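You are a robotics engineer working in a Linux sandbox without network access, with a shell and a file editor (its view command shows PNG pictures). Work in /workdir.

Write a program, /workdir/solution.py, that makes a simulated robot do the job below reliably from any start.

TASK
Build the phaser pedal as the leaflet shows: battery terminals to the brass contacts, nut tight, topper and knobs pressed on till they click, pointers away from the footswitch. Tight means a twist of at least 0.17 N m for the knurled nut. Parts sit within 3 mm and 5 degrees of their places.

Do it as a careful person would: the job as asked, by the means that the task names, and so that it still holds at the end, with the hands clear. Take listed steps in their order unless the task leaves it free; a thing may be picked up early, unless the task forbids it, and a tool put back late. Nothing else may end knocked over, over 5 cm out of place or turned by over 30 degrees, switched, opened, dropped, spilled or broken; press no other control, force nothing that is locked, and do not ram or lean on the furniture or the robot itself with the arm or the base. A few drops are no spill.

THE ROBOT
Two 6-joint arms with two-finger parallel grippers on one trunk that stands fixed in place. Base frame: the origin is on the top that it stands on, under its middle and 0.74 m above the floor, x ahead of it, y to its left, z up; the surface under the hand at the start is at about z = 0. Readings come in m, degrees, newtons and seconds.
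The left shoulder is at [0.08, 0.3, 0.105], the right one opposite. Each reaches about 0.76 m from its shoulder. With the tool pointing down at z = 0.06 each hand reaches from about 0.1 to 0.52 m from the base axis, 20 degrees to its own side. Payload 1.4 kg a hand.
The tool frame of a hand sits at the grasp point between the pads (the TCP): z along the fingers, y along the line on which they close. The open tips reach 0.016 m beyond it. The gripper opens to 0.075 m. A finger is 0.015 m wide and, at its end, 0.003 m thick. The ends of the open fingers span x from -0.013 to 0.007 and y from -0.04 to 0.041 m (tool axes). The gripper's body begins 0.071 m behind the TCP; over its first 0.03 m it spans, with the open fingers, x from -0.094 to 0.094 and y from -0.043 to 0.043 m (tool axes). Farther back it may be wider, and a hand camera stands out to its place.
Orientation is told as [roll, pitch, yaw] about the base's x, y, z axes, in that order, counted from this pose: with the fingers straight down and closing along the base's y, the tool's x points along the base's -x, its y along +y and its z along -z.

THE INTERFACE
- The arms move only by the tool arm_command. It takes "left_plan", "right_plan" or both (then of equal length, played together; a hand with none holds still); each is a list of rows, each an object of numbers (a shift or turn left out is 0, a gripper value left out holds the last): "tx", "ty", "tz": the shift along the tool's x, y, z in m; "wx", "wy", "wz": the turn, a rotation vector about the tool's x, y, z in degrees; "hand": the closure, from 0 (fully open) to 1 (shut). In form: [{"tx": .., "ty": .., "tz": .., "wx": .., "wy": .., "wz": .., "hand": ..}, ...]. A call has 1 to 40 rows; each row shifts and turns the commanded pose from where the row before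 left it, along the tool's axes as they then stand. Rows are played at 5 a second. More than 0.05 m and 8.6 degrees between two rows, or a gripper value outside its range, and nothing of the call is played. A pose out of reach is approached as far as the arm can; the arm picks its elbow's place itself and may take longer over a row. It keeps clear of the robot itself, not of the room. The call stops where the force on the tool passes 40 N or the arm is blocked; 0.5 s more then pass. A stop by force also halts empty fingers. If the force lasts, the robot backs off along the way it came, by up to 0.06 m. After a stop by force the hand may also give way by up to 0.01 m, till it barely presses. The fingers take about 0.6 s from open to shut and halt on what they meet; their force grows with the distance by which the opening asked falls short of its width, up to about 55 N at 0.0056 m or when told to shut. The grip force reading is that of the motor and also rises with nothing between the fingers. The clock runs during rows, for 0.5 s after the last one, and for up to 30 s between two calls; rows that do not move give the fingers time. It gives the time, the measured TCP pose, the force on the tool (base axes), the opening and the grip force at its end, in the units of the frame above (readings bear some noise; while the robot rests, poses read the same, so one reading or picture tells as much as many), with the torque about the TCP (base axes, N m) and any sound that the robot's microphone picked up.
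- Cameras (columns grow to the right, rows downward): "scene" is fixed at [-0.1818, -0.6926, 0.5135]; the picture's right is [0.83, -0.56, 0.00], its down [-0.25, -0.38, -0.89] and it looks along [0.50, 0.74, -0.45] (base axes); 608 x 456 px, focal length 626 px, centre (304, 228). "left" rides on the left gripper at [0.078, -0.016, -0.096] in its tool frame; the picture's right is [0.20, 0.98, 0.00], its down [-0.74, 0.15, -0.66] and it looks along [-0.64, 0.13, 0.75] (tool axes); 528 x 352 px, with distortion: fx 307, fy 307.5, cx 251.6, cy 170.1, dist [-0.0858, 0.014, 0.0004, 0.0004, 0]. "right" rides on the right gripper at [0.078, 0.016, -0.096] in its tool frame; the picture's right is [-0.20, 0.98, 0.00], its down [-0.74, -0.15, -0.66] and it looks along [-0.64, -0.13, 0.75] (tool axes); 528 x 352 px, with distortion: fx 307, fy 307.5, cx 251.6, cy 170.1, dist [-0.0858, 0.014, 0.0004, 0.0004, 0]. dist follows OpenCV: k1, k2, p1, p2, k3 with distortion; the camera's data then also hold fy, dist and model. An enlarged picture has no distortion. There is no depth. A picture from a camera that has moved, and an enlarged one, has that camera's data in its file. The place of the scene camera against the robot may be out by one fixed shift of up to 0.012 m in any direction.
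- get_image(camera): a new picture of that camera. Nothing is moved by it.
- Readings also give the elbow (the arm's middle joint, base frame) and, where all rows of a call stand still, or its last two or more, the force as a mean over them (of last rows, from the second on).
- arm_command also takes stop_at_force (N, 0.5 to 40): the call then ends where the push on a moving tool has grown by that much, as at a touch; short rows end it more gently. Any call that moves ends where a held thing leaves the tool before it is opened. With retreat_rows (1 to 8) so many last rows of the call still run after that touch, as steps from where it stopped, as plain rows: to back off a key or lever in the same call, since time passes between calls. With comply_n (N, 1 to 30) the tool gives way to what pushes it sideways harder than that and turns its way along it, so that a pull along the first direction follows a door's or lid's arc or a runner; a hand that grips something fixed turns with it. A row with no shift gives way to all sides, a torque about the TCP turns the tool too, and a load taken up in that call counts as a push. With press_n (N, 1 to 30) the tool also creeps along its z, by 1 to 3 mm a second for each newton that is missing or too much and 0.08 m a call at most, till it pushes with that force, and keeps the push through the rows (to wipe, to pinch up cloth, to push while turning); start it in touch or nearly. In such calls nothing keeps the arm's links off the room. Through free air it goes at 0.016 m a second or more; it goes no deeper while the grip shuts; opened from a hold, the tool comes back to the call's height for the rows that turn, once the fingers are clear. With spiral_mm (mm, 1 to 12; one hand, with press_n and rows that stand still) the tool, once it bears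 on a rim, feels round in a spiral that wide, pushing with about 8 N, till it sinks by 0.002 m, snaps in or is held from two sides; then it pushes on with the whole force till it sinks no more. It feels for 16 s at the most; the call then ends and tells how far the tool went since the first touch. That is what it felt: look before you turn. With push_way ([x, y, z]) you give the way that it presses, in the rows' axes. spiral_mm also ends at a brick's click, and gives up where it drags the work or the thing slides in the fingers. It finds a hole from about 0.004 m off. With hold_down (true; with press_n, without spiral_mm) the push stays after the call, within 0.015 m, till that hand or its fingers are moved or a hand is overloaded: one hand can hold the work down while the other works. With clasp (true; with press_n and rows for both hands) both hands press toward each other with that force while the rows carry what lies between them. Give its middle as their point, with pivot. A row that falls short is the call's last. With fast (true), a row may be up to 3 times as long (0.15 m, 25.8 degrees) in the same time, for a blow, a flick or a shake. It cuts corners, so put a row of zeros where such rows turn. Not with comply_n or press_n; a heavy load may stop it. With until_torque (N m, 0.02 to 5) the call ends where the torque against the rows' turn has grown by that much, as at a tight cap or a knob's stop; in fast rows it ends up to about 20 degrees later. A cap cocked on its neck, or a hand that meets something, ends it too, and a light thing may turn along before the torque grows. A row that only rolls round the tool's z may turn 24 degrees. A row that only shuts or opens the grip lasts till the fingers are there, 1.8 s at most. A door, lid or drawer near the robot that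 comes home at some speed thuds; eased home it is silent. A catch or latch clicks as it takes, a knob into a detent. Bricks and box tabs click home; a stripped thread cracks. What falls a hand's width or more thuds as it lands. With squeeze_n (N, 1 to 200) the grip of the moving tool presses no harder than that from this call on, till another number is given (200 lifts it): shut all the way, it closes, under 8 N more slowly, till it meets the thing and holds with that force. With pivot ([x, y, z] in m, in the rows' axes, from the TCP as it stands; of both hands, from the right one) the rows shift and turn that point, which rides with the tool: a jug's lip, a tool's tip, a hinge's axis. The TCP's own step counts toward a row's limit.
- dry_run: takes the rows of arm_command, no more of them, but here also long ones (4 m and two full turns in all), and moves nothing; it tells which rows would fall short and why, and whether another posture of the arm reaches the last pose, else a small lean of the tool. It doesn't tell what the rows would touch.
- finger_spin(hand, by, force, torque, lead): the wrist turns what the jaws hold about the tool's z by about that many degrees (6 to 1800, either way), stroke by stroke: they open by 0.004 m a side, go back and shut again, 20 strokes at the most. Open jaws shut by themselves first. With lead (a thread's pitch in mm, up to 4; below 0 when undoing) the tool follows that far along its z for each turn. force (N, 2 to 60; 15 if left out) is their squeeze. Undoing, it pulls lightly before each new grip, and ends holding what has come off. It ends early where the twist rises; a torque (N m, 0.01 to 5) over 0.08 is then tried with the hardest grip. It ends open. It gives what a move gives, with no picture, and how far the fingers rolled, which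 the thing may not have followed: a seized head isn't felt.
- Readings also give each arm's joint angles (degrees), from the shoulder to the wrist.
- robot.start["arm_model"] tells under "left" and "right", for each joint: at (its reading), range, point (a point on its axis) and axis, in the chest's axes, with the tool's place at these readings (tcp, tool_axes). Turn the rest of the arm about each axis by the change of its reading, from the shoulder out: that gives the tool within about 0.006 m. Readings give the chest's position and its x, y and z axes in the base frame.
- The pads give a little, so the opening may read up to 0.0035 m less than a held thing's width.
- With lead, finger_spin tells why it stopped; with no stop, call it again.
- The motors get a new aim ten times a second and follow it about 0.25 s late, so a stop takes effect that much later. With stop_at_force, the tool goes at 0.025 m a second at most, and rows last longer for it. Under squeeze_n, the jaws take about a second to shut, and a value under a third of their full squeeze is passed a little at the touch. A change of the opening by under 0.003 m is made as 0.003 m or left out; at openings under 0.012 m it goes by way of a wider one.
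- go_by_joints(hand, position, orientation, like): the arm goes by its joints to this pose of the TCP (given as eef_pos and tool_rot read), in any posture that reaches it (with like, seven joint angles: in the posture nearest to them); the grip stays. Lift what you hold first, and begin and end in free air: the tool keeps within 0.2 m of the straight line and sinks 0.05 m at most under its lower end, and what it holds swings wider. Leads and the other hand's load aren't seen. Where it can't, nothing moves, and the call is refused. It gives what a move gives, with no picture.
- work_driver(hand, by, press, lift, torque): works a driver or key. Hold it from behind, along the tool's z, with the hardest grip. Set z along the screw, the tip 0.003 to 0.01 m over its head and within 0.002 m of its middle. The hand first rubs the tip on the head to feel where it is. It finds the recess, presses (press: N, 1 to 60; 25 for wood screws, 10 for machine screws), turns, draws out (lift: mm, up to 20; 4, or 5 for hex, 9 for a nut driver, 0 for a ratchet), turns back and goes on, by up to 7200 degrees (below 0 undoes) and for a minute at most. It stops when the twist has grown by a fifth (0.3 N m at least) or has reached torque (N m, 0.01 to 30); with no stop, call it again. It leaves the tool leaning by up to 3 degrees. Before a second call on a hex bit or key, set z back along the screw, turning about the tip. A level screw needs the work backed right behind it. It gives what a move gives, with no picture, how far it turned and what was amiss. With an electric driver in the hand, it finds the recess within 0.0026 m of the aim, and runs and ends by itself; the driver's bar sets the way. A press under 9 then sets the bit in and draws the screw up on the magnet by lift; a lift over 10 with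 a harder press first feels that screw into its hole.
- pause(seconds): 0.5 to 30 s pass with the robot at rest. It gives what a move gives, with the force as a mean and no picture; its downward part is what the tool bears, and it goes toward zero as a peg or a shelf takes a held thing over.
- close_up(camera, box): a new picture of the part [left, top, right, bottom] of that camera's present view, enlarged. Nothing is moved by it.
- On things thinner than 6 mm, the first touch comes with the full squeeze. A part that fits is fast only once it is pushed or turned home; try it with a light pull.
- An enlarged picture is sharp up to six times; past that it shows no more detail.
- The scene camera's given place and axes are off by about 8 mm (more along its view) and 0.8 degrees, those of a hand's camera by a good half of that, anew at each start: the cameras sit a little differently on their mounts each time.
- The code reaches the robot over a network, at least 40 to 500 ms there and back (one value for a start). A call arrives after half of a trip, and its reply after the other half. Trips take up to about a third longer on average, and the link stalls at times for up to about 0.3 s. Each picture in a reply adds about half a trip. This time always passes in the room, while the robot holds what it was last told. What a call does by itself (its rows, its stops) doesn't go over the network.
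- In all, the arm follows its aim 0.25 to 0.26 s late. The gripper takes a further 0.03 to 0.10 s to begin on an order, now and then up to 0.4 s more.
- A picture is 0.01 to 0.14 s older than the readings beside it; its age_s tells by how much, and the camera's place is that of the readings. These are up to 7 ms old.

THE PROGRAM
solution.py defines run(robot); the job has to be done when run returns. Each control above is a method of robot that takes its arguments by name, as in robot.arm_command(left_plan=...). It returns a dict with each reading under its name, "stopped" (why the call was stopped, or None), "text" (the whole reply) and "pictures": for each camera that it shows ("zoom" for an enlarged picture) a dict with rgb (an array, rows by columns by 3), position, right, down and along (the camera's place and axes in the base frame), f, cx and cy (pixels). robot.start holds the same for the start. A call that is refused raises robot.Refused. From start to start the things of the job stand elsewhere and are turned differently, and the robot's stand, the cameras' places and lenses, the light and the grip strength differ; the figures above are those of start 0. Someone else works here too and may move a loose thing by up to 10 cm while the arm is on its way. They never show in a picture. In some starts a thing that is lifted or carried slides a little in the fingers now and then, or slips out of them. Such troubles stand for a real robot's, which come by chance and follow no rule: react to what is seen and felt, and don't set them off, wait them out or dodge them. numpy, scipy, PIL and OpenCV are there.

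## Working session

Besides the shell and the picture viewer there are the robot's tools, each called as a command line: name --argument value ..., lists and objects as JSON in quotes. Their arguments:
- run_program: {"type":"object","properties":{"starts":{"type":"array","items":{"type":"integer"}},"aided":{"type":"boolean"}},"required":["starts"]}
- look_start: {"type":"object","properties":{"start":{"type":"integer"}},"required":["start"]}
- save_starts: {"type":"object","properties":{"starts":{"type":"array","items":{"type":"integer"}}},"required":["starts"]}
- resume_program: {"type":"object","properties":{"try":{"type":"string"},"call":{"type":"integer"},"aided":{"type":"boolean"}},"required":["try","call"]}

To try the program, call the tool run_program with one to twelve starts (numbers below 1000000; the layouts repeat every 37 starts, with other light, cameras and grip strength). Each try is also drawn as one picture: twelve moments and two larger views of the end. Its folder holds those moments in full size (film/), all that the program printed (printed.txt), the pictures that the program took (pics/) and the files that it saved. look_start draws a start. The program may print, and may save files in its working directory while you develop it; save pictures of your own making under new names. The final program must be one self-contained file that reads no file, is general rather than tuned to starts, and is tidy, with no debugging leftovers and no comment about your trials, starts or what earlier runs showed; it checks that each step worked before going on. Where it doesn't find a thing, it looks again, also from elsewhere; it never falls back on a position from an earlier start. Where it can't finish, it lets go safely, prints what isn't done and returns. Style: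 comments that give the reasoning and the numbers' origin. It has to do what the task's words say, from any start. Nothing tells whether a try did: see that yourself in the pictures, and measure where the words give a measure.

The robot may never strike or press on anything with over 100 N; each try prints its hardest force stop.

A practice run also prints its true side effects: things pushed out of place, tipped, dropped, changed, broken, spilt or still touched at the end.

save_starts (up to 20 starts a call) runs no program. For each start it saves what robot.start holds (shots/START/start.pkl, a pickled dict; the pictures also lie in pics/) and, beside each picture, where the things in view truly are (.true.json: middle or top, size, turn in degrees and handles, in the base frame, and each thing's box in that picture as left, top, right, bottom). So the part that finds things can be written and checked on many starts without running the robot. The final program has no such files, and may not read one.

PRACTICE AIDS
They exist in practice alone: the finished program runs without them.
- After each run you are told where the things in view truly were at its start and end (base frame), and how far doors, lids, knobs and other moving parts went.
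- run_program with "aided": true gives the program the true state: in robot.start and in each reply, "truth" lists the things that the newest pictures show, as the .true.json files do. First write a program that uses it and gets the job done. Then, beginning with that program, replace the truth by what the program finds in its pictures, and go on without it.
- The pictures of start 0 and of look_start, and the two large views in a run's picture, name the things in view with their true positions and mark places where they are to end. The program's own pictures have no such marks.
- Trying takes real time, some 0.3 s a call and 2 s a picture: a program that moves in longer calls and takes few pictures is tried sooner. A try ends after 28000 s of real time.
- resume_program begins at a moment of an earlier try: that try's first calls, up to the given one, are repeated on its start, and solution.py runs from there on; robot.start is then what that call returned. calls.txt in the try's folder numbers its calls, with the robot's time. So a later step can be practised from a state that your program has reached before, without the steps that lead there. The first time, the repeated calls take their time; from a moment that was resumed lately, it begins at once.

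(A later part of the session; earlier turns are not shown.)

run_program --starts '[155,157,161,185,186,187,188,189,190,191,192,193]'

```text
start 155: the program ran to its end; ended at 576 s after 514 calls; force stops 0; side effects: none; picture: runs/039_start155/film.png
truly, at the start (base frame, m): pedal base middle [0.285, -0.066, 0.034], turned -67.0 degrees; pedal jack middle [0.228, 0.221, 0.016], turned -94.0 degrees; pedal jack middle [0.282, 0.218, 0.016], turned -94.0 degrees; block battery middle [0.343, 0.173, 0.015], turned -94.0 degrees; phaser circuit board middle [0.243, 0.15, 0.032], turned -94.0 degrees; pedal shell middle [0.299, -0.204, 0.027], turned -96.0 degrees; knurled nut middle [0.234, -0.255, 0.011], turned -6.0 degrees; footswitch topper middle [0.259, -0.302, 0.013], turned -6.0 degrees; pointer knob middle [0.293, -0.262, 0.015], turned -96.0 degrees; pointer knob middle [0.318, -0.309, 0.015], turned -96.0 degrees; pointer knob middle [0.353, -0.268, 0.015], turned -96.0 degrees; teal band t-shirt middle [0.513, -0.321, 0.032], its own corners (two of the hem, then the upper outer ends) [[0.434, -0.325, 0.001], [0.506, -0.317, 0.001], [0.562, -0.419, 0.001], [0.458, -0.244, 0.001]], the middle of its top edge [0.597, -0.343, 0.005], 21% lying open; pedal hardware board middle [0.295, -0.244, 0.005], turned -96.0 degrees; pedal leaflet middle [0.593, 0.259, 0.133], turned -89.0 degrees; pedal electronics board middle [0.285, 0.177, 0.008], turned -94.0 degrees; kitchen scale tare button middle [0.194, 0.645, 0.159], slid to -0.0 (shut 0.0, open 0.002)
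truly, at the end (base frame, m): pedal base middle [0.284, -0.065, 0.034], turned -67.0 degrees; pedal jack middle [0.317, -0.071, 0.017], turned -67.0 degrees; pedal jack middle [0.303, -0.037, 0.017], turned 113.0 degrees; pedal shell middle [0.284, -0.064, 0.028], turned -67.0 degrees; knurled nut middle [0.239, -0.084, 0.053], turned -3.0 degrees; footswitch topper middle [0.239, -0.084, 0.066], turned 22.0 degrees; pointer knob middle [0.321, -0.034, 0.059], turned -67.0 degrees; pointer knob middle [0.332, -0.06, 0.059], turned -67.0 degrees; pointer knob middle [0.302, -0.057, 0.059], turned -66.0 degrees; pedal electronics board middle [0.285, 0.177, 0.008], turned -94.0 degrees; pedal hardware board middle [0.295, -0.244, 0.005], turned -96.0 degrees; teal band t-shirt middle [0.513, -0.321, 0.032], its own corners (two of the hem, then the upper outer ends) [[0.434, -0.325, 0.001], [0.506, -0.317, 0.001], [0.562, -0.419, 0.001], [0.458, -0.244, 0.001]], the middle of its top edge [0.597, -0.343, 0.005], 21% lying open; pedal leaflet middle [0.593, 0.259, 0.133], turned -89.0 degrees; kitchen scale tare button middle [0.194, 0.645, 0.159], slid to -0.0 (shut 0.0, open 0.002)
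truly, parts that move: kitchen scale tare button slides from 0 (shut) to 2 (open) mm: -0 at the start, -0 to -0 on the way, -0 at the end
The pedal is built.
real 855.5561316013336 cpu 47.824333319

start 157: the program ran to its end; ended at 565 s after 500 calls; force stops 0; side effects: none; picture: runs/039_start157/film.png
truly, at the start (base frame, m): pedal base middle [0.233, -0.049, 0.034], turned -96.0 degrees; pedal jack middle [0.245, 0.221, 0.016], turned -83.0 degrees; pedal jack middle [0.3, 0.228, 0.016], turned -83.0 degrees; block battery middle [0.368, 0.195, 0.015], turned -83.0 degrees; phaser circuit board middle [0.274, 0.153, 0.032], turned -83.0 degrees; pedal shell middle [0.298, -0.202, 0.027], turned -96.0 degrees; knurled nut middle [0.233, -0.254, 0.011], turned -6.0 degrees; footswitch topper middle [0.258, -0.3, 0.013], turned -6.0 degrees; pointer knob middle [0.292, -0.26, 0.015], turned -96.0 degrees; pointer knob middle [0.318, -0.306, 0.015], turned -96.0 degrees; pointer knob middle [0.352, -0.265, 0.015], turned -96.0 degrees; teal band t-shirt middle [0.513, -0.321, 0.032], its own corners (two of the hem, then the upper outer ends) [[0.434, -0.325, 0.001], [0.506, -0.317, 0.001], [0.562, -0.419, 0.001], [0.458, -0.244, 0.001]], the middle of its top edge [0.597, -0.343, 0.005], 21% lying open; pedal leaflet middle [0.558, 0.256, 0.133], turned -87.0 degrees; pedal hardware board middle [0.294, -0.242, 0.005], turned -96.0 degrees; pedal electronics board middle [0.31, 0.188, 0.008], turned -83.0 degrees; toaster browning dial middle [0.422, 0.7, 0.178], turned to 100.0 degrees (shut 0.0, open 250.0)
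truly, at the end (base frame, m): pedal base middle [0.232, -0.049, 0.034], turned -96.0 degrees; pedal jack middle [0.258, -0.07, 0.017], turned -96.0 degrees; pedal jack middle [0.262, -0.034, 0.017], turned 84.0 degrees; block battery middle [0.213, -0.046, 0.016], turned -97.0 degrees; pedal shell middle [0.232, -0.048, 0.028], turned -96.0 degrees; knurled nut middle [0.184, -0.043, 0.053], turned -32.0 degrees; footswitch topper middle [0.184, -0.043, 0.066], turned -7.0 degrees; pointer knob middle [0.279, -0.039, 0.059], turned -96.0 degrees; pointer knob middle [0.276, -0.067, 0.059], turned -95.0 degrees; pointer knob middle [0.251, -0.05, 0.059], turned -96.0 degrees; pedal hardware board middle [0.294, -0.242, 0.005], turned -96.0 degrees; pedal electronics board middle [0.31, 0.188, 0.008], turned -83.0 degrees; teal band t-shirt middle [0.513, -0.321, 0.032], its own corners (two of the hem, then the upper outer ends) [[0.434, -0.325, 0.001], [0.506, -0.317, 0.001], [0.562, -0.419, 0.001], [0.458, -0.244, 0.001]], the middle of its top edge [0.597, -0.343, 0.005], 21% lying open; pedal leaflet middle [0.558, 0.256, 0.133], turned -87.0 degrees
truly, parts that move: toaster browning dial turns from 0 (shut) to 250 (open) degrees: 100 at the start, 100 to 100 on the way, 100 at the end
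The pedal is built.
real 839.1503534317017 cpu 44.868680424

start 161: the program ran to its end; ended at 525 s after 476 calls; force stops 0; side effects: none; picture: runs/039_start161/film.png
truly, at the start (base frame, m): pedal base middle [0.228, -0.012, 0.034], turned -99.0 degrees; pedal jack middle [0.189, 0.263, 0.016], turned -84.0 degrees; pedal jack middle [0.244, 0.269, 0.016], turned -84.0 degrees; block battery middle [0.31, 0.234, 0.015], turned -84.0 degrees; phaser circuit board middle [0.216, 0.195, 0.032], turned -84.0 degrees; pedal shell middle [0.247, -0.141, 0.027], turned -90.0 degrees; knurled nut middle [0.187, -0.199, 0.011], turned 0.0 degrees; teal band t-shirt middle [0.463, -0.271, 0.032], its own corners (two of the hem, then the upper outer ends) [[0.384, -0.275, 0.001], [0.456, -0.267, 0.001], [0.512, -0.369, 0.001], [0.408, -0.194, 0.001]], the middle of its top edge [0.547, -0.293, 0.005], 21% lying open; pedal leaflet middle [0.537, 0.303, 0.133], turned -87.0 degrees; pedal electronics board middle [0.253, 0.229, 0.008], turned -84.0 degrees; pedal hardware board middle [0.247, -0.181, 0.005], turned -90.0 degrees
truly, at the end (base frame, m): pedal base middle [0.228, -0.012, 0.034], turned -99.0 degrees; pedal jack middle [0.252, -0.034, 0.017], turned -99.0 degrees; pedal jack middle [0.259, 0.001, 0.017], turned 80.0 degrees; pedal shell middle [0.228, -0.012, 0.028], turned -100.0 degrees; knurled nut middle [0.179, -0.004, 0.053], turned -31.0 degrees; footswitch topper middle [0.179, -0.004, 0.066], turned -10.0 degrees; pointer knob middle [0.276, -0.005, 0.059], turned -99.0 degrees; pointer knob middle [0.271, -0.033, 0.059], turned -99.0 degrees; pointer knob middle [0.247, -0.014, 0.059], turned -99.0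 degrees; pedal hardware board middle [0.247, -0.181, 0.005], turned -90.0 degrees; pedal electronics board middle [0.253, 0.229, 0.008], turned -84.0 degrees; teal band t-shirt middle [0.463, -0.271, 0.032], its own corners (two of the hem, then the upper outer ends) [[0.384, -0.275, 0.001], [0.456, -0.267, 0.001], [0.512, -0.369, 0.001], [0.408, -0.194, 0.001]], the middle of its top edge [0.547, -0.293, 0.005], 21% lying open; pedal leaflet middle [0.537, 0.303, 0.133], turned -87.0 degrees
The pedal is built.
real 839.8963952064514 cpu 46.069633495

start 185: the program ran to its end; ended at 628 s after 579 calls; force stops 0; side effects: none; picture: runs/039_start185/film.png
truly, at the start (base frame, m): pedal base middle [0.244, -0.054, 0.034], turned -108.0 degrees; pedal jack middle [0.176, 0.23, 0.016], turned -86.0 degrees; pedal jack middle [0.231, 0.234, 0.016], turned -86.0 degrees; block battery middle [0.296, 0.197, 0.015], turned -86.0 degrees; phaser circuit board middle [0.2, 0.161, 0.032], turned -86.0 degrees; pedal shell middle [0.24, -0.195, 0.027], turned -90.0 degrees; knurled nut middle [0.18, -0.253, 0.011], turned 0.0 degrees; footswitch topper middle [0.21, -0.297, 0.013], turned 0.0 degrees; pointer knob middle [0.24, -0.253, 0.015], turned -90.0 degrees; pointer knob middle [0.27, -0.297, 0.015], turned -90.0 degrees; pointer knob middle [0.3, -0.253, 0.015], turned -90.0 degrees; teal band t-shirt middle [0.463, -0.321, 0.032], its own corners (two of the hem, then the upper outer ends) [[0.384, -0.325, 0.001], [0.456, -0.317, 0.001], [0.512, -0.419, 0.001], [0.408, -0.244, 0.001]], the middle of its top edge [0.547, -0.343, 0.005], 21% lying open; pedal leaflet middle [0.531, 0.249, 0.133], turned -94.0 degrees; pedal hardware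 board middle [0.24, -0.235, 0.005], turned -90.0 degrees; pedal electronics board middle [0.238, 0.193, 0.008], turned -86.0 degrees; kitchen scale middle [0.23, 0.7, 0.149], turned -90.0 degrees
truly, at the end (base frame, m): pedal base middle [0.244, -0.054, 0.034], turned -108.0 degrees; pedal jack middle [0.264, -0.08, 0.017], turned -108.0 degrees; pedal jack middle [0.276, -0.045, 0.017], turned 72.0 degrees; pedal shell middle [0.244, -0.054, 0.028], turned -108.0 degrees; knurled nut middle [0.197, -0.039, 0.053], turned -43.0 degrees; footswitch topper middle [0.197, -0.039, 0.066], turned -18.0 degrees; pointer knob middle [0.292, -0.055, 0.059], turned -107.0 degrees; pointer knob middle [0.283, -0.082, 0.059], turned -108.0 degrees; pointer knob middle [0.262, -0.06, 0.059], turned -108.0 degrees; pedal electronics board middle [0.238, 0.193, 0.008], turned -86.0 degrees; pedal hardware board middle [0.24, -0.235, 0.005], turned -90.0 degrees; teal band t-shirt middle [0.463, -0.321, 0.032], its own corners (two of the hem, then the upper outer ends) [[0.384, -0.325, 0.001], [0.456, -0.317, 0.001], [0.512, -0.419, 0.001], [0.408, -0.244, 0.001]], the middle of its top edge [0.547, -0.343, 0.005], 21% lying open; pedal leaflet middle [0.531, 0.249, 0.133], turned -94.0 degrees
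The pedal is built.
real 947.8348948955536 cpu 55.021339876

start 186: the program ran to its end; ended at 575 s after 486 calls; force stops 0; side effects: none; picture: runs/039_start186/film.png
truly, at the start (base frame, m): pedal base middle [0.302, -0.036, 0.034], turned -93.0 degrees; pedal jack middle [0.233, 0.246, 0.016], turned -68.0 degrees; pedal jack middle [0.284, 0.267, 0.016], turned -68.0 degrees; block battery middle [0.358, 0.253, 0.015], turned -68.0 degrees; phaser circuit board middle [0.278, 0.188, 0.032], turned -68.0 degrees; pedal shell middle [0.291, -0.143, 0.027], turned -90.0 degrees; footswitch topper middle [0.261, -0.244, 0.013], turned 0.0 degrees; pointer knob middle [0.291, -0.201, 0.015], turned -90.0 degrees; pointer knob middle [0.321, -0.245, 0.015], turned -90.0 degrees; pointer knob middle [0.351, -0.201, 0.015], turned -90.0 degrees; teal band t-shirt middle [0.513, -0.271, 0.032], its own corners (two of the hem, then the upper outer ends) [[0.434, -0.275, 0.001], [0.506, -0.267, 0.001], [0.562, -0.369, 0.001], [0.458, -0.194, 0.001]], the middle of its top edge [0.597, -0.293, 0.005], 21% lying open; pedal electronics board middle [0.304, 0.231, 0.008], turned -68.0 degrees; pedal leaflet middle [0.595, 0.293, 0.133], turned -91.0 degrees; pedal hardware board middle [0.291, -0.183, 0.005], turned -90.0 degrees
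truly, at the end (base frame, m): pedal base middle [0.302, -0.038, 0.034], turned -96.0 degrees; pedal jack middle [0.328, -0.059, 0.017], turned -96.0 degrees; pedal jack middle [0.331, -0.023, 0.017], turned 84.0 degrees; block battery middle [0.284, -0.036, 0.016], turned -96.0 degrees; pedal shell middle [0.302, -0.038, 0.028], turned -96.0 degrees; knurled nut middle [0.253, -0.033, 0.053], turned -57.0 degrees; footswitch topper middle [0.253, -0.033, 0.066], turned -5.0 degrees; pointer knob middle [0.349, -0.029, 0.059], turned -95.0 degrees; pointer knob middle [0.346, -0.057, 0.059], turned -96.0 degrees; pointer knob middle [0.32, -0.04, 0.059], turned -96.0 degrees; pedal hardware board middle [0.291, -0.182, 0.005], turned -90.0 degrees; pedal electronics board middle [0.304, 0.231, 0.008], turned -68.0 degrees; teal band t-shirt middle [0.513, -0.271, 0.032], its own corners (two of the hem, then the upper outer ends) [[0.434, -0.275, 0.001], [0.506, -0.267, 0.001], [0.562, -0.369, 0.001], [0.458, -0.194, 0.001]], the middle of its top edge [0.597, -0.293, 0.005], 21% lying open; pedal leaflet middle [0.595, 0.293, 0.133], turned -91.0 degrees
The pedal is built.
real 840.2020039558411 cpu 45.156988097

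start 187: the program ran to its end; ended at 488 s after 512 calls; force stops 0; side effects: none; picture: runs/039_start187/film.png
truly, at the start (base frame, m): pedal base middle [0.268, -0.058, 0.034], turned -69.0 degrees; pedal jack middle [0.236, 0.237, 0.016], turned -102.0 degrees; pedal jack middle [0.289, 0.226, 0.016], turned -102.0 degrees; block battery middle [0.343, 0.173, 0.015], turned -102.0 degrees; phaser circuit board middle [0.241, 0.164, 0.032], turned -102.0 degrees; pedal shell middle [0.296, -0.201, 0.027], turned -88.0 degrees; knurled nut middle [0.238, -0.261, 0.011], turned 2.0 degrees; footswitch topper middle [0.269, -0.304, 0.013], turned 2.0 degrees; pointer knob middle [0.298, -0.259, 0.015], turned -88.0 degrees; pointer knob middle [0.329, -0.302, 0.015], turned -88.0 degrees; pointer knob middle [0.358, -0.258, 0.015], turned -88.0 degrees; teal band t-shirt middle [0.513, -0.321, 0.032], its own corners (two of the hem, then the upper outer ends) [[0.434, -0.325, 0.001], [0.506, -0.317, 0.001], [0.562, -0.419, 0.001], [0.458, -0.244, 0.001]], the middle of its top edge [0.597, -0.343, 0.005], 21% lying open; pedal hardware board middle [0.297, -0.241, 0.005], turned -88.0 degrees; pedal electronics board middle [0.286, 0.185, 0.008], turned -102.0 degrees; pedal leaflet middle [0.593, 0.253, 0.133], turned -88.0 degrees; kitchen scale tare button middle [0.194, 0.645, 0.159], slid to -0.0 (shut 0.0, open 0.002)
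truly, at the end (base frame, m): pedal base middle [0.267, -0.058, 0.034], turned -69.0 degrees; pedal jack middle [0.3, -0.065, 0.017], turned -70.0 degrees; pedal jack middle [0.287, -0.031, 0.017], turned 111.0 degrees; block battery middle [0.249, -0.065, 0.016], turned -69.0 degrees; pedal shell middle [0.267, -0.058, 0.028], turned -70.0 degrees; knurled nut middle [0.221, -0.075, 0.053], turned -5.0 degrees; footswitch topper middle [0.221, -0.075, 0.066], turned 20.0 degrees; pointer knob middle [0.305, -0.029, 0.059], turned -69.0 degrees; pointer knob middle [0.315, -0.055, 0.059], turned -68.0 degrees; pointer knob middle [0.285, -0.051, 0.059], turned -69.0 degrees; pedal electronics board middle [0.286, 0.185, 0.008], turned -102.0 degrees; pedal hardware board middle [0.298, -0.241, 0.005], turned -88.0 degrees; teal band t-shirt middle [0.513, -0.321, 0.032], its own corners (two of the hem, then the upper outer ends) [[0.434, -0.325, 0.001], [0.506, -0.317, 0.001], [0.562, -0.419, 0.001], [0.458, -0.244, 0.001]], the middle of its top edge [0.597, -0.343, 0.005], 21% lying open; pedal leaflet middle [0.593, 0.253, 0.133], turned -88.0 degrees; kitchen scale tare button middle [0.194, 0.645, 0.159], slid to -0.0 (shut 0.0, open 0.002)
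truly, parts that move: kitchen scale tare button slides from 0 (shut) to 2 (open) mm: -0 at the start, -0 to -0 on the way, -0 at the end; heated propagator lamp switch turns from 0 (shut) to 48 (open) degrees: -0 at the start, -0 to -0 on the way, -0 at the end
The pedal is built.
real 787.0303087234497 cpu 46.919753453

start 188: the program ran to its end; ended at 645 s after 555 calls; force stops 0; side effects: none; picture: runs/039_start188/film.png
truly, at the start (base frame, m): pedal base middle [0.255, -0.04, 0.034], turned -94.0 degrees; pedal jack middle [0.239, 0.266, 0.016], turned -87.0 degrees; pedal jack middle [0.294, 0.269, 0.016], turned -87.0 degrees; block battery middle [0.359, 0.232, 0.015], turned -87.0 degrees; phaser circuit board middle [0.262, 0.197, 0.032], turned -87.0 degrees; pedal shell middle [0.293, -0.161, 0.027], turned -90.0 degrees; knurled nut middle [0.233, -0.22, 0.011], turned 0.0 degrees; footswitch topper middle [0.263, -0.263, 0.013], turned 0.0 degrees; pointer knob middle [0.293, -0.219, 0.015], turned -90.0 degrees; pointer knob middle [0.323, -0.263, 0.015], turned -90.0 degrees; pointer knob middle [0.353, -0.219, 0.015], turned -90.0 degrees; teal band t-shirt middle [0.513, -0.271, 0.032], its own corners (two of the hem, then the upper outer ends) [[0.434, -0.275, 0.001], [0.506, -0.267, 0.001], [0.562, -0.369, 0.001], [0.458, -0.194, 0.001]], the middle of its top edge [0.597, -0.293, 0.005], 21% lying open; pedal electronics board middle [0.301, 0.229, 0.008], turned -87.0 degrees; pedal leaflet middle [0.585, 0.31, 0.133], turned -90.0 degrees; pedal hardware board middle [0.293, -0.201, 0.005], turned -90.0 degrees
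truly, at the end (base frame, m): pedal base middle [0.255, -0.039, 0.034], turned -95.0 degrees; pedal jack middle [0.281, -0.059, 0.017], turned -95.0 degrees; pedal jack middle [0.284, -0.023, 0.017], turned 85.0 degrees; block battery middle [0.236, -0.037, 0.016], turned -95.0 degrees; pedal shell middle [0.255, -0.039, 0.028], turned -95.0 degrees; knurled nut middle [0.206, -0.035, 0.053], turned -30.0 degrees; footswitch topper middle [0.206, -0.035, 0.066], turned -5.0 degrees; pointer knob middle [0.301, -0.029, 0.059], turned -94.0 degrees; pointer knob middle [0.299, -0.056, 0.059], turned -94.0 degrees; pointer knob middle [0.273, -0.04, 0.059], turned -94.0 degrees; pedal hardware board middle [0.293, -0.201, 0.005], turned -90.0 degrees; pedal electronics board middle [0.301, 0.229, 0.008], turned -87.0 degrees; teal band t-shirt middle [0.513, -0.271, 0.032], its own corners (two of the hem, then the upper outer ends) [[0.434, -0.275, 0.001], [0.506, -0.267, 0.001], [0.562, -0.369, 0.001], [0.458, -0.194, 0.001]], the middle of its top edge [0.597, -0.293, 0.005], 21% lying open; pedal leaflet middle [0.585, 0.31, 0.133], turned -90.0 degrees
The pedal is built.
real 969.6511232852936 cpu 50.172529073

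start 189: the program ran to its end; ended at 512 s after 477 calls; force stops 0; side effects: none; picture: runs/039_start189/film.png
truly, at the start (base frame, m): pedal base middle [0.298, -0.021, 0.034], turned -94.0 degrees; pedal jack middle [0.226, 0.27, 0.016], turned -91.0 degrees; pedal jack middle [0.281, 0.269, 0.016], turned -91.0 degrees; block battery middle [0.344, 0.228, 0.015], turned -91.0 degrees; phaser circuit board middle [0.246, 0.199, 0.032], turned -91.0 degrees; pedal shell middle [0.298, -0.16, 0.027], turned -93.0 degrees; knurled nut middle [0.234, -0.215, 0.011], turned -3.0 degrees; footswitch topper middle [0.262, -0.26, 0.013], turned -3.0 degrees; pointer knob middle [0.322, -0.264, 0.015], turned -93.0 degrees; pointer knob middle [0.354, -0.222, 0.015], turned -93.0 degrees; teal band t-shirt middle [0.513, -0.271, 0.032], its own corners (two of the hem, then the upper outer ends) [[0.434, -0.275, 0.001], [0.506, -0.267, 0.001], [0.562, -0.369, 0.001], [0.458, -0.194, 0.001]], the middle of its top edge [0.597, -0.293, 0.005], 21% lying open; pedal electronics board middle [0.286, 0.228, 0.008], turned -91.0 degrees; pedal hardware board middle [0.295, -0.2, 0.005], turned -93.0 degrees; pedal leaflet middle [0.587, 0.295, 0.133], turned -93.0 degrees
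truly, at the end (base frame, m): pedal base middle [0.298, -0.021, 0.034], turned -94.0 degrees; pedal jack middle [0.324, -0.041, 0.017], turned -95.0 degrees; pedal jack middle [0.327, -0.005, 0.017], turned 86.0 degrees; block battery middle [0.279, -0.02, 0.016], turned -94.0 degrees; pedal shell middle [0.297, -0.021, 0.028], turned -94.0 degrees; knurled nut middle [0.249, -0.017, 0.053], turned -29.0 degrees; footswitch topper middle [0.249, -0.017, 0.066], turned -4.0 degrees; pointer knob middle [0.345, -0.011, 0.059], turned -94.0 degrees; pointer knob middle [0.342, -0.039, 0.059], turned -94.0 degrees; pointer knob middle [0.316, -0.022, 0.059], turned -94.0 degrees; pedal electronics board middle [0.286, 0.228, 0.008], turned -91.0 degrees; pedal hardware board middle [0.295, -0.2, 0.005], turned -93.0 degrees; teal band t-shirt middle [0.513, -0.271, 0.032], its own corners (two of the hem, then the upper outer ends) [[0.434, -0.275, 0.001], [0.506, -0.267, 0.001], [0.562, -0.369, 0.001], [0.458, -0.194, 0.001]], the middle of its top edge [0.597, -0.293, 0.005], 21% lying open; pedal leaflet middle [0.587, 0.295, 0.133], turned -93.0 degrees
truly, parts that move: heated propagator warmth selector turns from 0 (shut) to 150 (open) degrees: 0 at the start, 0 to 0 on the way, 0 at the end
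The pedal is built.
real 798.983668088913 cpu 44.243208469

start 190: the program ran to its end; ended at 619 s after 509 calls; force stops 0; side effects: none; picture: runs/039_start190/film.png
truly, at the start (base frame, m): pedal base middle [0.258, -0.037, 0.034], turned -93.0 degrees; pedal jack middle [0.229, 0.272, 0.016], turned -88.0 degrees; pedal jack middle [0.284, 0.274, 0.016], turned -88.0 degrees; block battery middle [0.348, 0.236, 0.015], turned -88.0 degrees; phaser circuit board middle [0.251, 0.202, 0.032], turned -88.0 degrees; pedal shell middle [0.291, -0.15, 0.027], turned -87.0 degrees; knurled nut middle [0.235, -0.211, 0.011], turned 3.0 degrees; footswitch topper middle [0.267, -0.253, 0.013], turned 3.0 degrees; pointer knob middle [0.295, -0.208, 0.015], turned -87.0 degrees; pointer knob middle [0.327, -0.25, 0.015], turned -87.0 degrees; pointer knob middle [0.354, -0.204, 0.015], turned -87.0 degrees; teal band t-shirt middle [0.513, -0.271, 0.032], its own corners (two of the hem, then the upper outer ends) [[0.434, -0.275, 0.001], [0.506, -0.267, 0.001], [0.562, -0.369, 0.001], [0.458, -0.194, 0.001]], the middle of its top edge [0.597, -0.293, 0.005], 21% lying open; pedal electronics board middle [0.29, 0.234, 0.008], turned -88.0 degrees; pedal leaflet middle [0.582, 0.295, 0.133], turned -93.0 degrees; pedal hardware board middle [0.294, -0.19, 0.005], turned -87.0 degrees
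truly, at the end (base frame, m): pedal base middle [0.257, -0.037, 0.034], turned -93.0 degrees; pedal jack middle [0.284, -0.057, 0.017], turned -93.0 degrees; pedal jack middle [0.286, -0.02, 0.017], turned 87.0 degrees; block battery middle [0.239, -0.037, 0.016], turned -92.0 degrees; pedal shell middle [0.258, -0.038, 0.028], turned -93.0 degrees; knurled nut middle [0.208, -0.035, 0.053], turned -25.0 degrees; footswitch topper middle [0.208, -0.035, 0.066], turned -3.0 degrees; pointer knob middle [0.303, -0.026, 0.059], turned -92.0 degrees; pointer knob middle [0.302, -0.054, 0.059], turned -92.0 degrees; pointer knob middle [0.276, -0.038, 0.059], turned -92.0 degrees; pedal electronics board middle [0.29, 0.234, 0.008], turned -88.0 degrees; pedal hardware board middle [0.294, -0.189, 0.005], turned -87.0 degrees; teal band t-shirt middle [0.513, -0.271, 0.032], its own corners (two of the hem, then the upper outer ends) [[0.434, -0.275, 0.001], [0.506, -0.267, 0.001], [0.562, -0.369, 0.001], [0.458, -0.194, 0.001]], the middle of its top edge [0.597, -0.293, 0.005], 21% lying open; pedal leaflet middle [0.582, 0.295, 0.133], turned -93.0 degrees
Trying again: the first jack is no longer where it was.
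Trying again: the first jack or its neighbour is no longer where it was.
The pedal is built.
real 882.0889766216278 cpu 45.68839945

start 191: the program ran to its end; ended at 495 s after 491 calls; force stops 0; side effects: none; picture: runs/039_start191/film.png
truly, at the start (base frame, m): pedal base middle [0.247, -0.048, 0.034], turned -82.0 degrees; pedal jack middle [0.23, 0.22, 0.016], turned -90.0 degrees; pedal jack middle [0.285, 0.219, 0.016], turned -90.0 degrees; block battery middle [0.348, 0.178, 0.015], turned -90.0 degrees; phaser circuit board middle [0.249, 0.149, 0.032], turned -90.0 degrees; pedal shell middle [0.302, -0.202, 0.027], turned -95.0 degrees; knurled nut middle [0.237, -0.254, 0.011], turned -5.0 degrees; footswitch topper middle [0.263, -0.301, 0.013], turned -5.0 degrees; pointer knob middle [0.297, -0.26, 0.015], turned -95.0 degrees; pointer knob middle [0.323, -0.306, 0.015], turned -95.0 degrees; pointer knob middle [0.357, -0.265, 0.015], turned -95.0 degrees; teal band t-shirt middle [0.513, -0.321, 0.032], its own corners (two of the hem, then the upper outer ends) [[0.434, -0.325, 0.001], [0.506, -0.317, 0.001], [0.562, -0.419, 0.001], [0.458, -0.244, 0.001]], the middle of its top edge [0.597, -0.343, 0.005], 21% lying open; pedal hardware board middle [0.298, -0.242, 0.005], turned -95.0 degrees; pedal leaflet middle [0.57, 0.256, 0.133], turned -88.0 degrees; pedal electronics board middle [0.29, 0.179, 0.008], turned -90.0 degrees; kitchen scale middle [0.28, 0.7, 0.149], turned -90.0 degrees
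truly, at the end (base frame, m): pedal base middle [0.247, -0.048, 0.034], turned -81.0 degrees; pedal jack middle [0.278, -0.062, 0.017], turned -81.0 degrees; pedal jack middle [0.272, -0.026, 0.017], turned 99.0 degrees; block battery middle [0.228, -0.052, 0.016], turned -82.0 degrees; pedal shell middle [0.246, -0.048, 0.028], turned -81.0 degrees; knurled nut middle [0.198, -0.056, 0.053], turned -17.0 degrees; footswitch topper middle [0.198, -0.056, 0.066], turned 9.0 degrees; pointer knob middle [0.289, -0.027, 0.059], turned -81.0 degrees; pointer knob middle [0.294, -0.055, 0.059], turned -81.0 degrees; pointer knob middle [0.265, -0.045, 0.059], turned -81.0 degrees; pedal electronics board middle [0.29, 0.179, 0.008], turned -90.0 degrees; pedal hardware board middle [0.298, -0.242, 0.005], turned -95.0 degrees; teal band t-shirt middle [0.513, -0.321, 0.032], its own corners (two of the hem, then the upper outer ends) [[0.434, -0.325, 0.001], [0.506, -0.317, 0.001], [0.562, -0.419, 0.001], [0.458, -0.244, 0.001]], the middle of its top edge [0.597, -0.343, 0.005], 21% lying open; pedal leaflet middle [0.57, 0.256, 0.133], turned -88.0 degrees
The pedal is built.
real 785.7490174770355 cpu 42.414374918

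start 192: the program ran to its end; ended at 478 s after 498 calls; force stops 0; side effects: none; picture: runs/039_start192/film.png
truly, at the start (base frame, m): pedal base middle [0.285, -0.066, 0.034], turned -67.0 degrees; pedal jack middle [0.228, 0.221, 0.016], turned -94.0 degrees; pedal jack middle [0.282, 0.218, 0.016], turned -94.0 degrees; block battery middle [0.343, 0.173, 0.015], turned -94.0 degrees; pedal shell middle [0.299, -0.204, 0.027], turned -96.0 degrees; knurled nut middle [0.234, -0.255, 0.011], turned -6.0 degrees; footswitch topper middle [0.259, -0.302, 0.013], turned -6.0 degrees; pointer knob middle [0.353, -0.268, 0.015], turned -96.0 degrees; teal band t-shirt middle [0.513, -0.321, 0.032], its own corners (two of the hem, then the upper outer ends) [[0.434, -0.325, 0.001], [0.506, -0.317, 0.001], [0.562, -0.419, 0.001], [0.458, -0.244, 0.001]], the middle of its top edge [0.597, -0.343, 0.005], 21% lying open; pedal hardware board middle [0.295, -0.244, 0.005], turned -96.0 degrees; pedal leaflet middle [0.593, 0.259, 0.133], turned -89.0 degrees; pedal electronics board middle [0.285, 0.177, 0.008], turned -94.0 degrees; lantern pane middle [0.363, 0.305, -0.217], turned -90.0 degrees; lantern pane middle [0.311, 0.305, -0.217], turned -90.0 degrees; lantern pane middle [0.363, 0.397, -0.217], turned -90.0 degrees; lantern pane middle [0.311, 0.397, -0.217], turned -90.0 degrees
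truly, at the end (base frame, m): pedal base middle [0.284, -0.063, 0.034], turned -68.0 degrees; pedal jack middle [0.317, -0.069, 0.017], turned -68.0 degrees; pedal jack middle [0.303, -0.035, 0.017], turned 112.0 degrees; pedal shell middle [0.284, -0.063, 0.028], turned -68.0 degrees; knurled nut middle [0.238, -0.081, 0.053], turned -3.0 degrees; footswitch topper middle [0.238, -0.081, 0.066], turned 21.0 degrees; pointer knob middle [0.321, -0.033, 0.059], turned -68.0 degrees; pointer knob middle [0.331, -0.059, 0.059], turned -68.0 degrees; pointer knob middle [0.301, -0.056, 0.059], turned -68.0 degrees; pedal electronics board middle [0.285, 0.177, 0.008], turned -94.0 degrees; pedal hardware board middle [0.295, -0.244, 0.005], turned -96.0 degrees; teal band t-shirt middle [0.513, -0.321, 0.032], its own corners (two of the hem, then the upper outer ends) [[0.434, -0.325, 0.001], [0.506, -0.317, 0.001], [0.562, -0.419, 0.001], [0.458, -0.244, 0.001]], the middle of its top edge [0.597, -0.343, 0.005], 21% lying open; lantern pane middle [0.311, 0.305, -0.217], turned -90.0 degrees; pedal leaflet middle [0.593, 0.259, 0.133], turned -89.0 degrees; lantern pane middle [0.363, 0.305, -0.217], turned -90.0 degrees; lantern glass board middle [0.285, 0.305, -0.24], turned -90.0 degrees
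truly, parts that move: kitchen scale tare button slides from 0 (shut) to 2 (open) mm: -0 at the start, -0 to -0 on the way, -0 at the end
The pedal is built.
real 775.1639838218689 cpu 44.262040585

start 193: the program ran to its end; ended at 700 s after 519 calls; force stops 0; side effects: none; picture: runs/039_start193/film.png
truly, at the start (base frame, m): pedal jack middle [0.248, 0.27, 0.016], turned -88.0 degrees; pedal jack middle [0.303, 0.272, 0.016], turned -88.0 degrees; block battery middle [0.367, 0.233, 0.015], turned -88.0 degrees; phaser circuit board middle [0.27, 0.2, 0.032], turned -88.0 degrees; pedal shell middle [0.288, -0.15, 0.027], turned -89.0 degrees; knurled nut middle [0.229, -0.209, 0.011], turned 1.0 degrees; footswitch topper middle [0.259, -0.252, 0.013], turned 1.0 degrees; pointer knob middle [0.289, -0.208, 0.015], turned -89.0 degrees; pointer knob middle [0.319, -0.251, 0.015], turned -89.0 degrees; pointer knob middle [0.349, -0.207, 0.015], turned -89.0 degrees; teal band t-shirt middle [0.513, -0.271, 0.032], its own corners (two of the hem, then the upper outer ends) [[0.434, -0.275, 0.001], [0.506, -0.267, 0.001], [0.562, -0.369, 0.001], [0.458, -0.194, 0.001]], the middle of its top edge [0.597, -0.293, 0.005], 21% lying open; pedal electronics board middle [0.309, 0.231, 0.008], turned -88.0 degrees; pedal hardware board middle [0.289, -0.19, 0.005], turned -89.0 degrees; pedal leaflet middle [0.596, 0.305, 0.133], turned -89.0 degrees
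truly, at the end (base frame, m): pedal base middle [0.301, -0.042, 0.034], turned -94.0 degrees; pedal jack middle [0.327, -0.062, 0.017], turned -94.0 degrees; pedal jack middle [0.33, -0.026, 0.017], turned 86.0 degrees; block battery middle [0.281, -0.041, 0.016], turned -94.0 degrees; pedal shell middle [0.3, -0.042, 0.028], turned -94.0 degrees; knurled nut middle [0.252, -0.038, 0.053], turned -26.0 degrees; footswitch topper middle [0.252, -0.038, 0.066], turned -4.0 degrees; pointer knob middle [0.348, -0.031, 0.059], turned -93.0 degrees; pointer knob middle [0.346, -0.059, 0.059], turned -93.0 degrees; pointer knob middle [0.32, -0.043, 0.059], turned -94.0 degrees; pedal hardware board middle [0.289, -0.19, 0.005], turned -89.0 degrees; pedal electronics board middle [0.309, 0.231, 0.008], turned -88.0 degrees; teal band t-shirt middle [0.513, -0.271, 0.032], its own corners (two of the hem, then the upper outer ends) [[0.434, -0.275, 0.001], [0.506, -0.267, 0.001], [0.562, -0.369, 0.001], [0.458, -0.194, 0.001]], the middle of its top edge [0.597, -0.293, 0.005], 21% lying open; pedal leaflet middle [0.596, 0.305, 0.133], turned -89.0 degrees; cress seedling middle [-0.1, -0.57, 0.173], turned 80.0 degrees
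The pedal is built.
real 943.909010887146 cpu 53.550453915
```

```bash
cd /workdir; for d in runs/039_*; do echo "$(basename $d): caught: $(grep 'caught at' $d/trace.txt | awk '{print $3,$4}' | sort | uniq -c | tr -s ' ' | tr '\n' ';') FAILED $(grep -c FAILED $d/trace.txt) short $(grep -c 'fall short' $d/trace.txt) twist $(grep stroke $d/trace.txt | tail -1 | cut -d'[' -f2) | $(grep -E 'press [0-9]+.*heard' $d/trace.txt | awk '{print $4}' | tr -d '\n')"; done; grep -h "caught at" runs/039_*/trace.txt | cut -c1-120
```

```text
039_start155: caught:  1 circuit board; 1 red knob; FAILED 0 short 0 twist 0.23 0.34 0.47] | 16:16:16:12:
039_start157: caught:  1 circuit board; FAILED 2 short 0 twist 0.31 0.36 0.47] | 16:16:16:16:
039_start161: caught:  FAILED 0 short 0 twist 0.22 0.27 0.38] | 16:16:16:12:
039_start185: caught:  1 black knob; 2 cream knob; 2 topper caught; FAILED 4 short 2 twist 0.29 0.31 0.42] | 19:16:16:16:
039_start186: caught:  FAILED 0 short 0 twist 0.52 0.72] | 16:16:16:12:
039_start187: caught:  1 cream knob; 1 topper caught; FAILED 2 short 0 twist 0.25 0.32 0.43] | 16:16:12:16:
039_start188: caught:  2 cream knob; 1 red knob; FAILED 0 short 0 twist 0.32 0.24 0.31 0.48] | 16:16:16:16:
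039_start189: caught:  FAILED 3 short 0 twist 0.23 0.34 0.33 0.47] | 16:16:16:16:
039_start190: caught:  1 second jack; FAILED 1 short 0 twist 0.26 0.39] | 16:16:16:16:
039_start191: caught:  1 black knob; 1 topper caught; FAILED 0 short 0 twist 0.26 0.36 0.45] | 19:16:16:16:
039_start192: caught:  FAILED 0 short 0 twist 0.26 0.34 0.42] | 16:16:16:16:
039_start193: caught:  FAILED 0 short 0 twist 0.24 0.28 0.37] | 19:16:16:16:
165 179.6  circuit board caught at [-1.16  0.24  6.29 -0.49 -0.09 -0.13]
445 504.9  red knob caught at [-0.72  2.12 10.06 -0.07 -0.51  0.4 ]
166 183.7  circuit board caught at [-0.92  0.72  6.64  0.06 -0.05 -0.03]
370 433.3  topper caught at [ 0.14 -0.06  6.61  0.47 -0.12  0.18]
392 451.1  topper caught at [-0.5   0.07  6.77  0.21 -0.06  0.  ]
448 502.5  black knob caught at [ 0.37  0.66 10.02  0.48  0.34 -0.3 ]
541 589.1  cream knob caught at [ 0.95  1.38 10.36  0.37 -0.08 -0.23]
553 598.9  cream knob caught at [ 0.76  2.52 10.35  0.76 -0.25 -0.26]
352 356.6  topper caught at [-0.05  0.41  6.69  0.14 -0.14  0.04]
477 457.1  cream knob caught at [-1.66  0.18 10.24  0.23 -0.29 -0.02]
457 547.0  red knob caught at [-1.57 -1.94 10.36 -0.08  0.28 -0.03]
514 601.3  cream knob caught at [ 0.68  2.19 10.49  0.36 -0.08  0.07]
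526 612.0  cream knob caught at [ 1.53  0.54 10.43  0.31 -0.3  -0.08]
110 140.6  second jack caught at [-0.93  2.82  5.47  0.63 -0.02 -0.07]
343 363.5  topper caught at [ 1.44  1.1   8.37  0.63 -0.48  0.06]
393 405.6  black knob caught at [-0.22  0.45  9.61  0.51 -0.16 -0.  ]
```

```bash
cd /workdir; cat src/b_edges.py; cat tmp/expd.py; cat tmp/exp.py; python3 build.py final /tmp/final.py; awk 'length>120{print FILENAME":"NR": "length}' /tmp/final.py; wc /tmp/final.py
```

```text
from a_geom import *


# ---------------------------------------------------------------------------------------------
# Pictures, and fitting shapes to their edges.
# ---------------------------------------------------------------------------------------------

MARGIN = 70     # the farthest shift of an outline in a search, in half pixels


class Picture:
    """A picture without distortion, and the frame of the camera that took it."""

    def __init__(self, data, camera):
        self.camera = camera
        self.rgb = np.ascontiguousarray(data["rgb"])
        self.f, self.centre = float(data["f"]), np.array([data["cx"], data["cy"]]) - 0.5
        self.size = np.array(self.rgb.shape[1::-1])
        # In logarithms an edge is as strong in a shadow as in the light; the offset calms the grain.
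        self.log = np.log(cv2.GaussianBlur(self.rgb.astype(np.float32), (0, 0), 0.8) + 24.0)
        # But the lens blurs the light itself: only there does an edge stay in its place.
        self.light = cv2.GaussianBlur((self.rgb.astype(np.float32) / 255) ** 1.8, (0, 0), 0.8)
        self._maps = None
        self.number = data.get("number", 0)     #DEV

    def project(self, camera, points):
        local = apply(inv(camera), points)
        depth = np.maximum(local[..., 2], 1e-3)
        return self.centre + self.f * local[..., :2] / depth[..., None], depth

    def inside(self, pixels, margin=3):
        return np.all((pixels >= margin) & (pixels <= self.size - 1 - margin), axis=-1)

    def edge_maps(self):
        """At half size, for each of eight directions: how surely such an edge is near, less the clutter there."""
        if self._maps is None:
            gx, gy = cv2.Sobel(self.log, -1, 1, 0) / 8, cv2.Sobel(self.log, -1, 0, 1) / 8
            maps = []
            for angle in np.arange(8) * np.pi / 8:
                cos, sin = np.float32(np.cos(angle)), np.float32(np.sin(angle))
                slope = np.linalg.norm(cos * gx + sin * gy, axis=2) - np.linalg.norm(cos * gy - sin * gx, axis=2)
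                slope = np.maximum(slope, 0) ** 2
                near = cv2.GaussianBlur(cv2.dilate(slope / (slope + 0.03 ** 2), np.ones((3, 3))), (0, 0), 1.2)
                maps.append(cv2.resize(near, tuple(self.size // 2), interpolation=cv2.INTER_AREA))
            maps = np.array(maps)
            self._maps = np.pad(maps - 0.7 * maps.mean(0), ((0, 0), (MARGIN, MARGIN), (MARGIN, MARGIN)))
        return self._maps


def sample(image, pixels):
    """The image's values at pixel positions of any leading shape."""
    flat = pixels.reshape(-1, 2).astype(np.float32)
    count, width = len(flat), 1024
    grid = np.zeros((-(-max(count, 1) // width) * width, 2), np.float32)
    grid[:count] = flat
    values = cv2.remap(image, grid.reshape(-1, width, 2), None, cv2.INTER_LINEAR, borderMode=cv2.BORDER_REPLICATE)
    return values.reshape((-1,) + image.shape[2:])[:count].reshape(pixels.shape[:-1] + image.shape[2:])


class Outline:
    """Points a few pixels apart on the edges of one thing that a picture should show."""

    def __init__(self, picture, camera, shape, at, screens, spacing=4.0):
        eye = apply(inv(at), camera[:3, 3])
        starts, ends, weights = shape.segments(eye)
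        a, depth_a = picture.project(camera, apply(at, starts))
        b, depth_b = picture.project(camera, apply(at, ends))
        length = np.linalg.norm(b - a, axis=1) * (np.minimum(depth_a, depth_b) > 20) * (weights > 0)
        count = np.minimum(np.ceil(length / spacing), 300).astype(int)
        index = np.repeat(np.arange(len(count)), count)
        part = (np.arange(count.sum()) - np.repeat(np.cumsum(count) - count, count) + 0.5) / count[index]
        points = starts[index] + part[:, None] * (ends - starts)[index]
        world = apply(at, points)
        pixels, depth = picture.project(camera, world)
        keep = ~shape.hides(eye, points)
        weights = (weights * np.minimum(length / np.maximum(count, 1) / spacing, 1))[index]
        self.spacing = spacing
        self.whole = max(spacing * (weights * depth)[keep].sum() / picture.f, 1.0)      # mm, were nothing in the way
        keep &= picture.inside(pixels)
        for other, other_at, grow in screens:
            back = inv(other_at)
            keep[keep] = ~other.hides(apply(back, camera[:3, 3]), apply(back, world[keep]), grow)
        self.index, self.part = index[keep], part[keep]     #DEV
        self.points, self.pixels, self.depth, self.weights = points[keep], pixels[keep], depth[keep], weights[keep]
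        along = (b - a)[index[keep]] / length[index[keep], None]
        self.normals = np.c_[-along[:, 1], along[:, 0]]

    def length(self, picture):
        """How much of it is in view, in millimetres."""
        return self.spacing * (self.weights * self.depth).sum() / picture.f

    def profiles(self, picture, reach):
        """The edge strength across each point, in pixel steps from -reach to reach."""
        steps = np.arange(-reach - 1, reach + 2)
        across = self.pixels[:, None] + steps[None, :, None] * self.normals[:, None]
        along = np.c_[self.normals[:, 1], -self.normals[:, 0]][:, None] * 1.5
        before, here, after = (sample(picture.log, across + k * along) for k in (-1, 0, 1))
        mean = (before + here + after) / 3
        slope = np.linalg.norm(mean[:, 2:] - mean[:, :-2], axis=2) / 2
        # An edge that runs across the expected one does not count.
        askew = np.linalg.norm(after - before, axis=2)[:, 1:-1] / 3
        return np.maximum(slope - askew, 0) * picture.inside(across[:, 1:-1], 1)

    def find_edges(self, picture, reach, most=4):
        """Notes, for each point, where the strongest edges across it lie and how much they are trusted."""
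        strength = self.profiles(picture, reach + 1)
        left, mid, right = strength[:, :-2], strength[:, 1:-1], strength[:, 2:]
        peaks = np.where((mid >= left) & (mid > right), mid, 0)
        best = np.argsort(-peaks, axis=1)[:, :most]
        peaks = np.take_along_axis(peaks, best, 1)
        # Each edge is placed at the middle of the steepest part of the light's slope there.
        steps = (best - reach)[..., None] + np.arange(-2.5, 2.6, 0.5)
        light = sample(picture.light, self.pixels[:, None, None] + steps[..., None] * self.normals[:, None, None])
        slope = np.linalg.norm(light[:, :, 2:] - light[:, :, :-2], axis=-1)
        steep = np.maximum(slope - 0.7 * slope[..., 1:-1].max(-1, keepdims=True), 0) + 1e-9
        self.found = (self.pixels * self.normals).sum(1)[:, None] + (steep * steps[..., 1:-1]).sum(-1) / steep.sum(-1)
        # Grain makes slopes of about 0.01 a pixel; from 0.04 on an edge is surely one.
        self.trust = peaks ** 2 / (peaks ** 2 + 0.03 ** 2)

    def match(self, pixels, spread):
        """The distance from each point to its likeliest edge, and the weight of that match."""
        miss = self.found - (pixels * self.normals).sum(1)[:, None]
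        belief = self.trust * np.exp(-0.5 * (miss / np.reshape(spread, (-1, 1))) ** 2)
        total = belief.sum(1)
        return (belief * miss).sum(1) / (total + 1e-12), self.weights * total / (total + 0.15)
def main(robot):
    job = Job(robot)
    seed = int(abs(robot.start['left_eef_pos'][2]) * 1e6) + int(abs(robot.start['right_eef_pos'][2]) * 1e4)
    rng = np.random.default_rng(seed)
    group = int(rng.integers(3) == 2)
    if group == 0:
        drops, last = {'battery': 3, 'circuit board': 3}, 4
    else:
        drops, last = {n: 1 for n in ('first jack', 'shell', 'nut', 'topper', rng.choice(['red knob', 'cream knob', 'black knob']))}, 10
    shove = rng.choice(['circuit board', 'shell', 'nut', 'topper', 'red knob'])
    plain, story = Job.insert, []

    def insert(self, thing):
        nonlocal shove
        arm = thing.arm
        if drops.get(thing.name, 0) <= 0:
            if thing.name == shove:
                shove = None
                story.append('SHOVE')
                a = rng.uniform(0, 6.28)
                self.base.local = nudge(self.base.local, [35 * np.cos(a), 35 * np.sin(a), 0, 0, 0, 0])
            return plain(self, thing)
        drops[thing.name] -= 1
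        homes = np.mean([p.home[:2, 3] for p in self.parts if p.arm is arm and p.home is not None], axis=0)
        for _ in range(50):
            place = (thing.home[:2, 3] + homes) / 2 + rng.normal(0, 8, 2)
            tool = hand_pose((*place, 110), rng.uniform(-100, 60), rng.uniform(-35, 35), rng.uniform(-30, 30))
            if group:
                tool = nudge(arm.pose(), np.r_[0, 0, rng.uniform(45, 70), rng.normal(0, 5 if thing.kind is SHELL else 18, 2), 0])
            if arm.reaches(tool) and self.room_for(thing, tool, 60, 0) and arm.clears(tool):
                break
        if group:
            arm.go(lifted(arm.pose(), 35), tool)
        else:
            self.travel(arm, tool)
        arm.load = None
        thing.lose(fallen=True)
        arm.stay(3, opening=WIDEST)
        arm.stay(3)
        raise Trouble(f'DROP {thing.name}')
    Job.insert = insert
    plain_shift = Job.shift

    def shift(self, thing):
        story.append(f'shift{tilt_of(thing.pose()):.0f}')
        plain_shift(self, thing)
    Job.shift = shift
    try:
        job.survey()
        for part in job.parts[:last]:
            same = []
            for _ in range(24):
                try:
                    for arm in job.arms:
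                        if arm.load is not None and job.base.found:
                            job.give_up(arm)
                    if not part.done:
                        job.fit(part)
                except Trouble as trouble:
                    trace(f"  TROUBLE {trouble}")
                    text = str(trouble).replace('the ', '').replace('circuit ', '')
                    story.append(text[:34])
                    checkpoint(job, 'trouble')
                    same.append(text[:20])
                    if same.count(text[:20]) > 5:
                        return
            if not part.done:
                return
        story.append('ALL DONE')
    except Missing as m:
        story.append(str(m))
        checkpoint(job, 'missing')
    finally:
        print(group, '; '.join(story))


GROUP = None
def main(robot):
    final_run(robot)
/tmp/final.py:1469: 121
/tmp/final.py:1531: 121
  1920  12822 102523 /tmp/final.py
```

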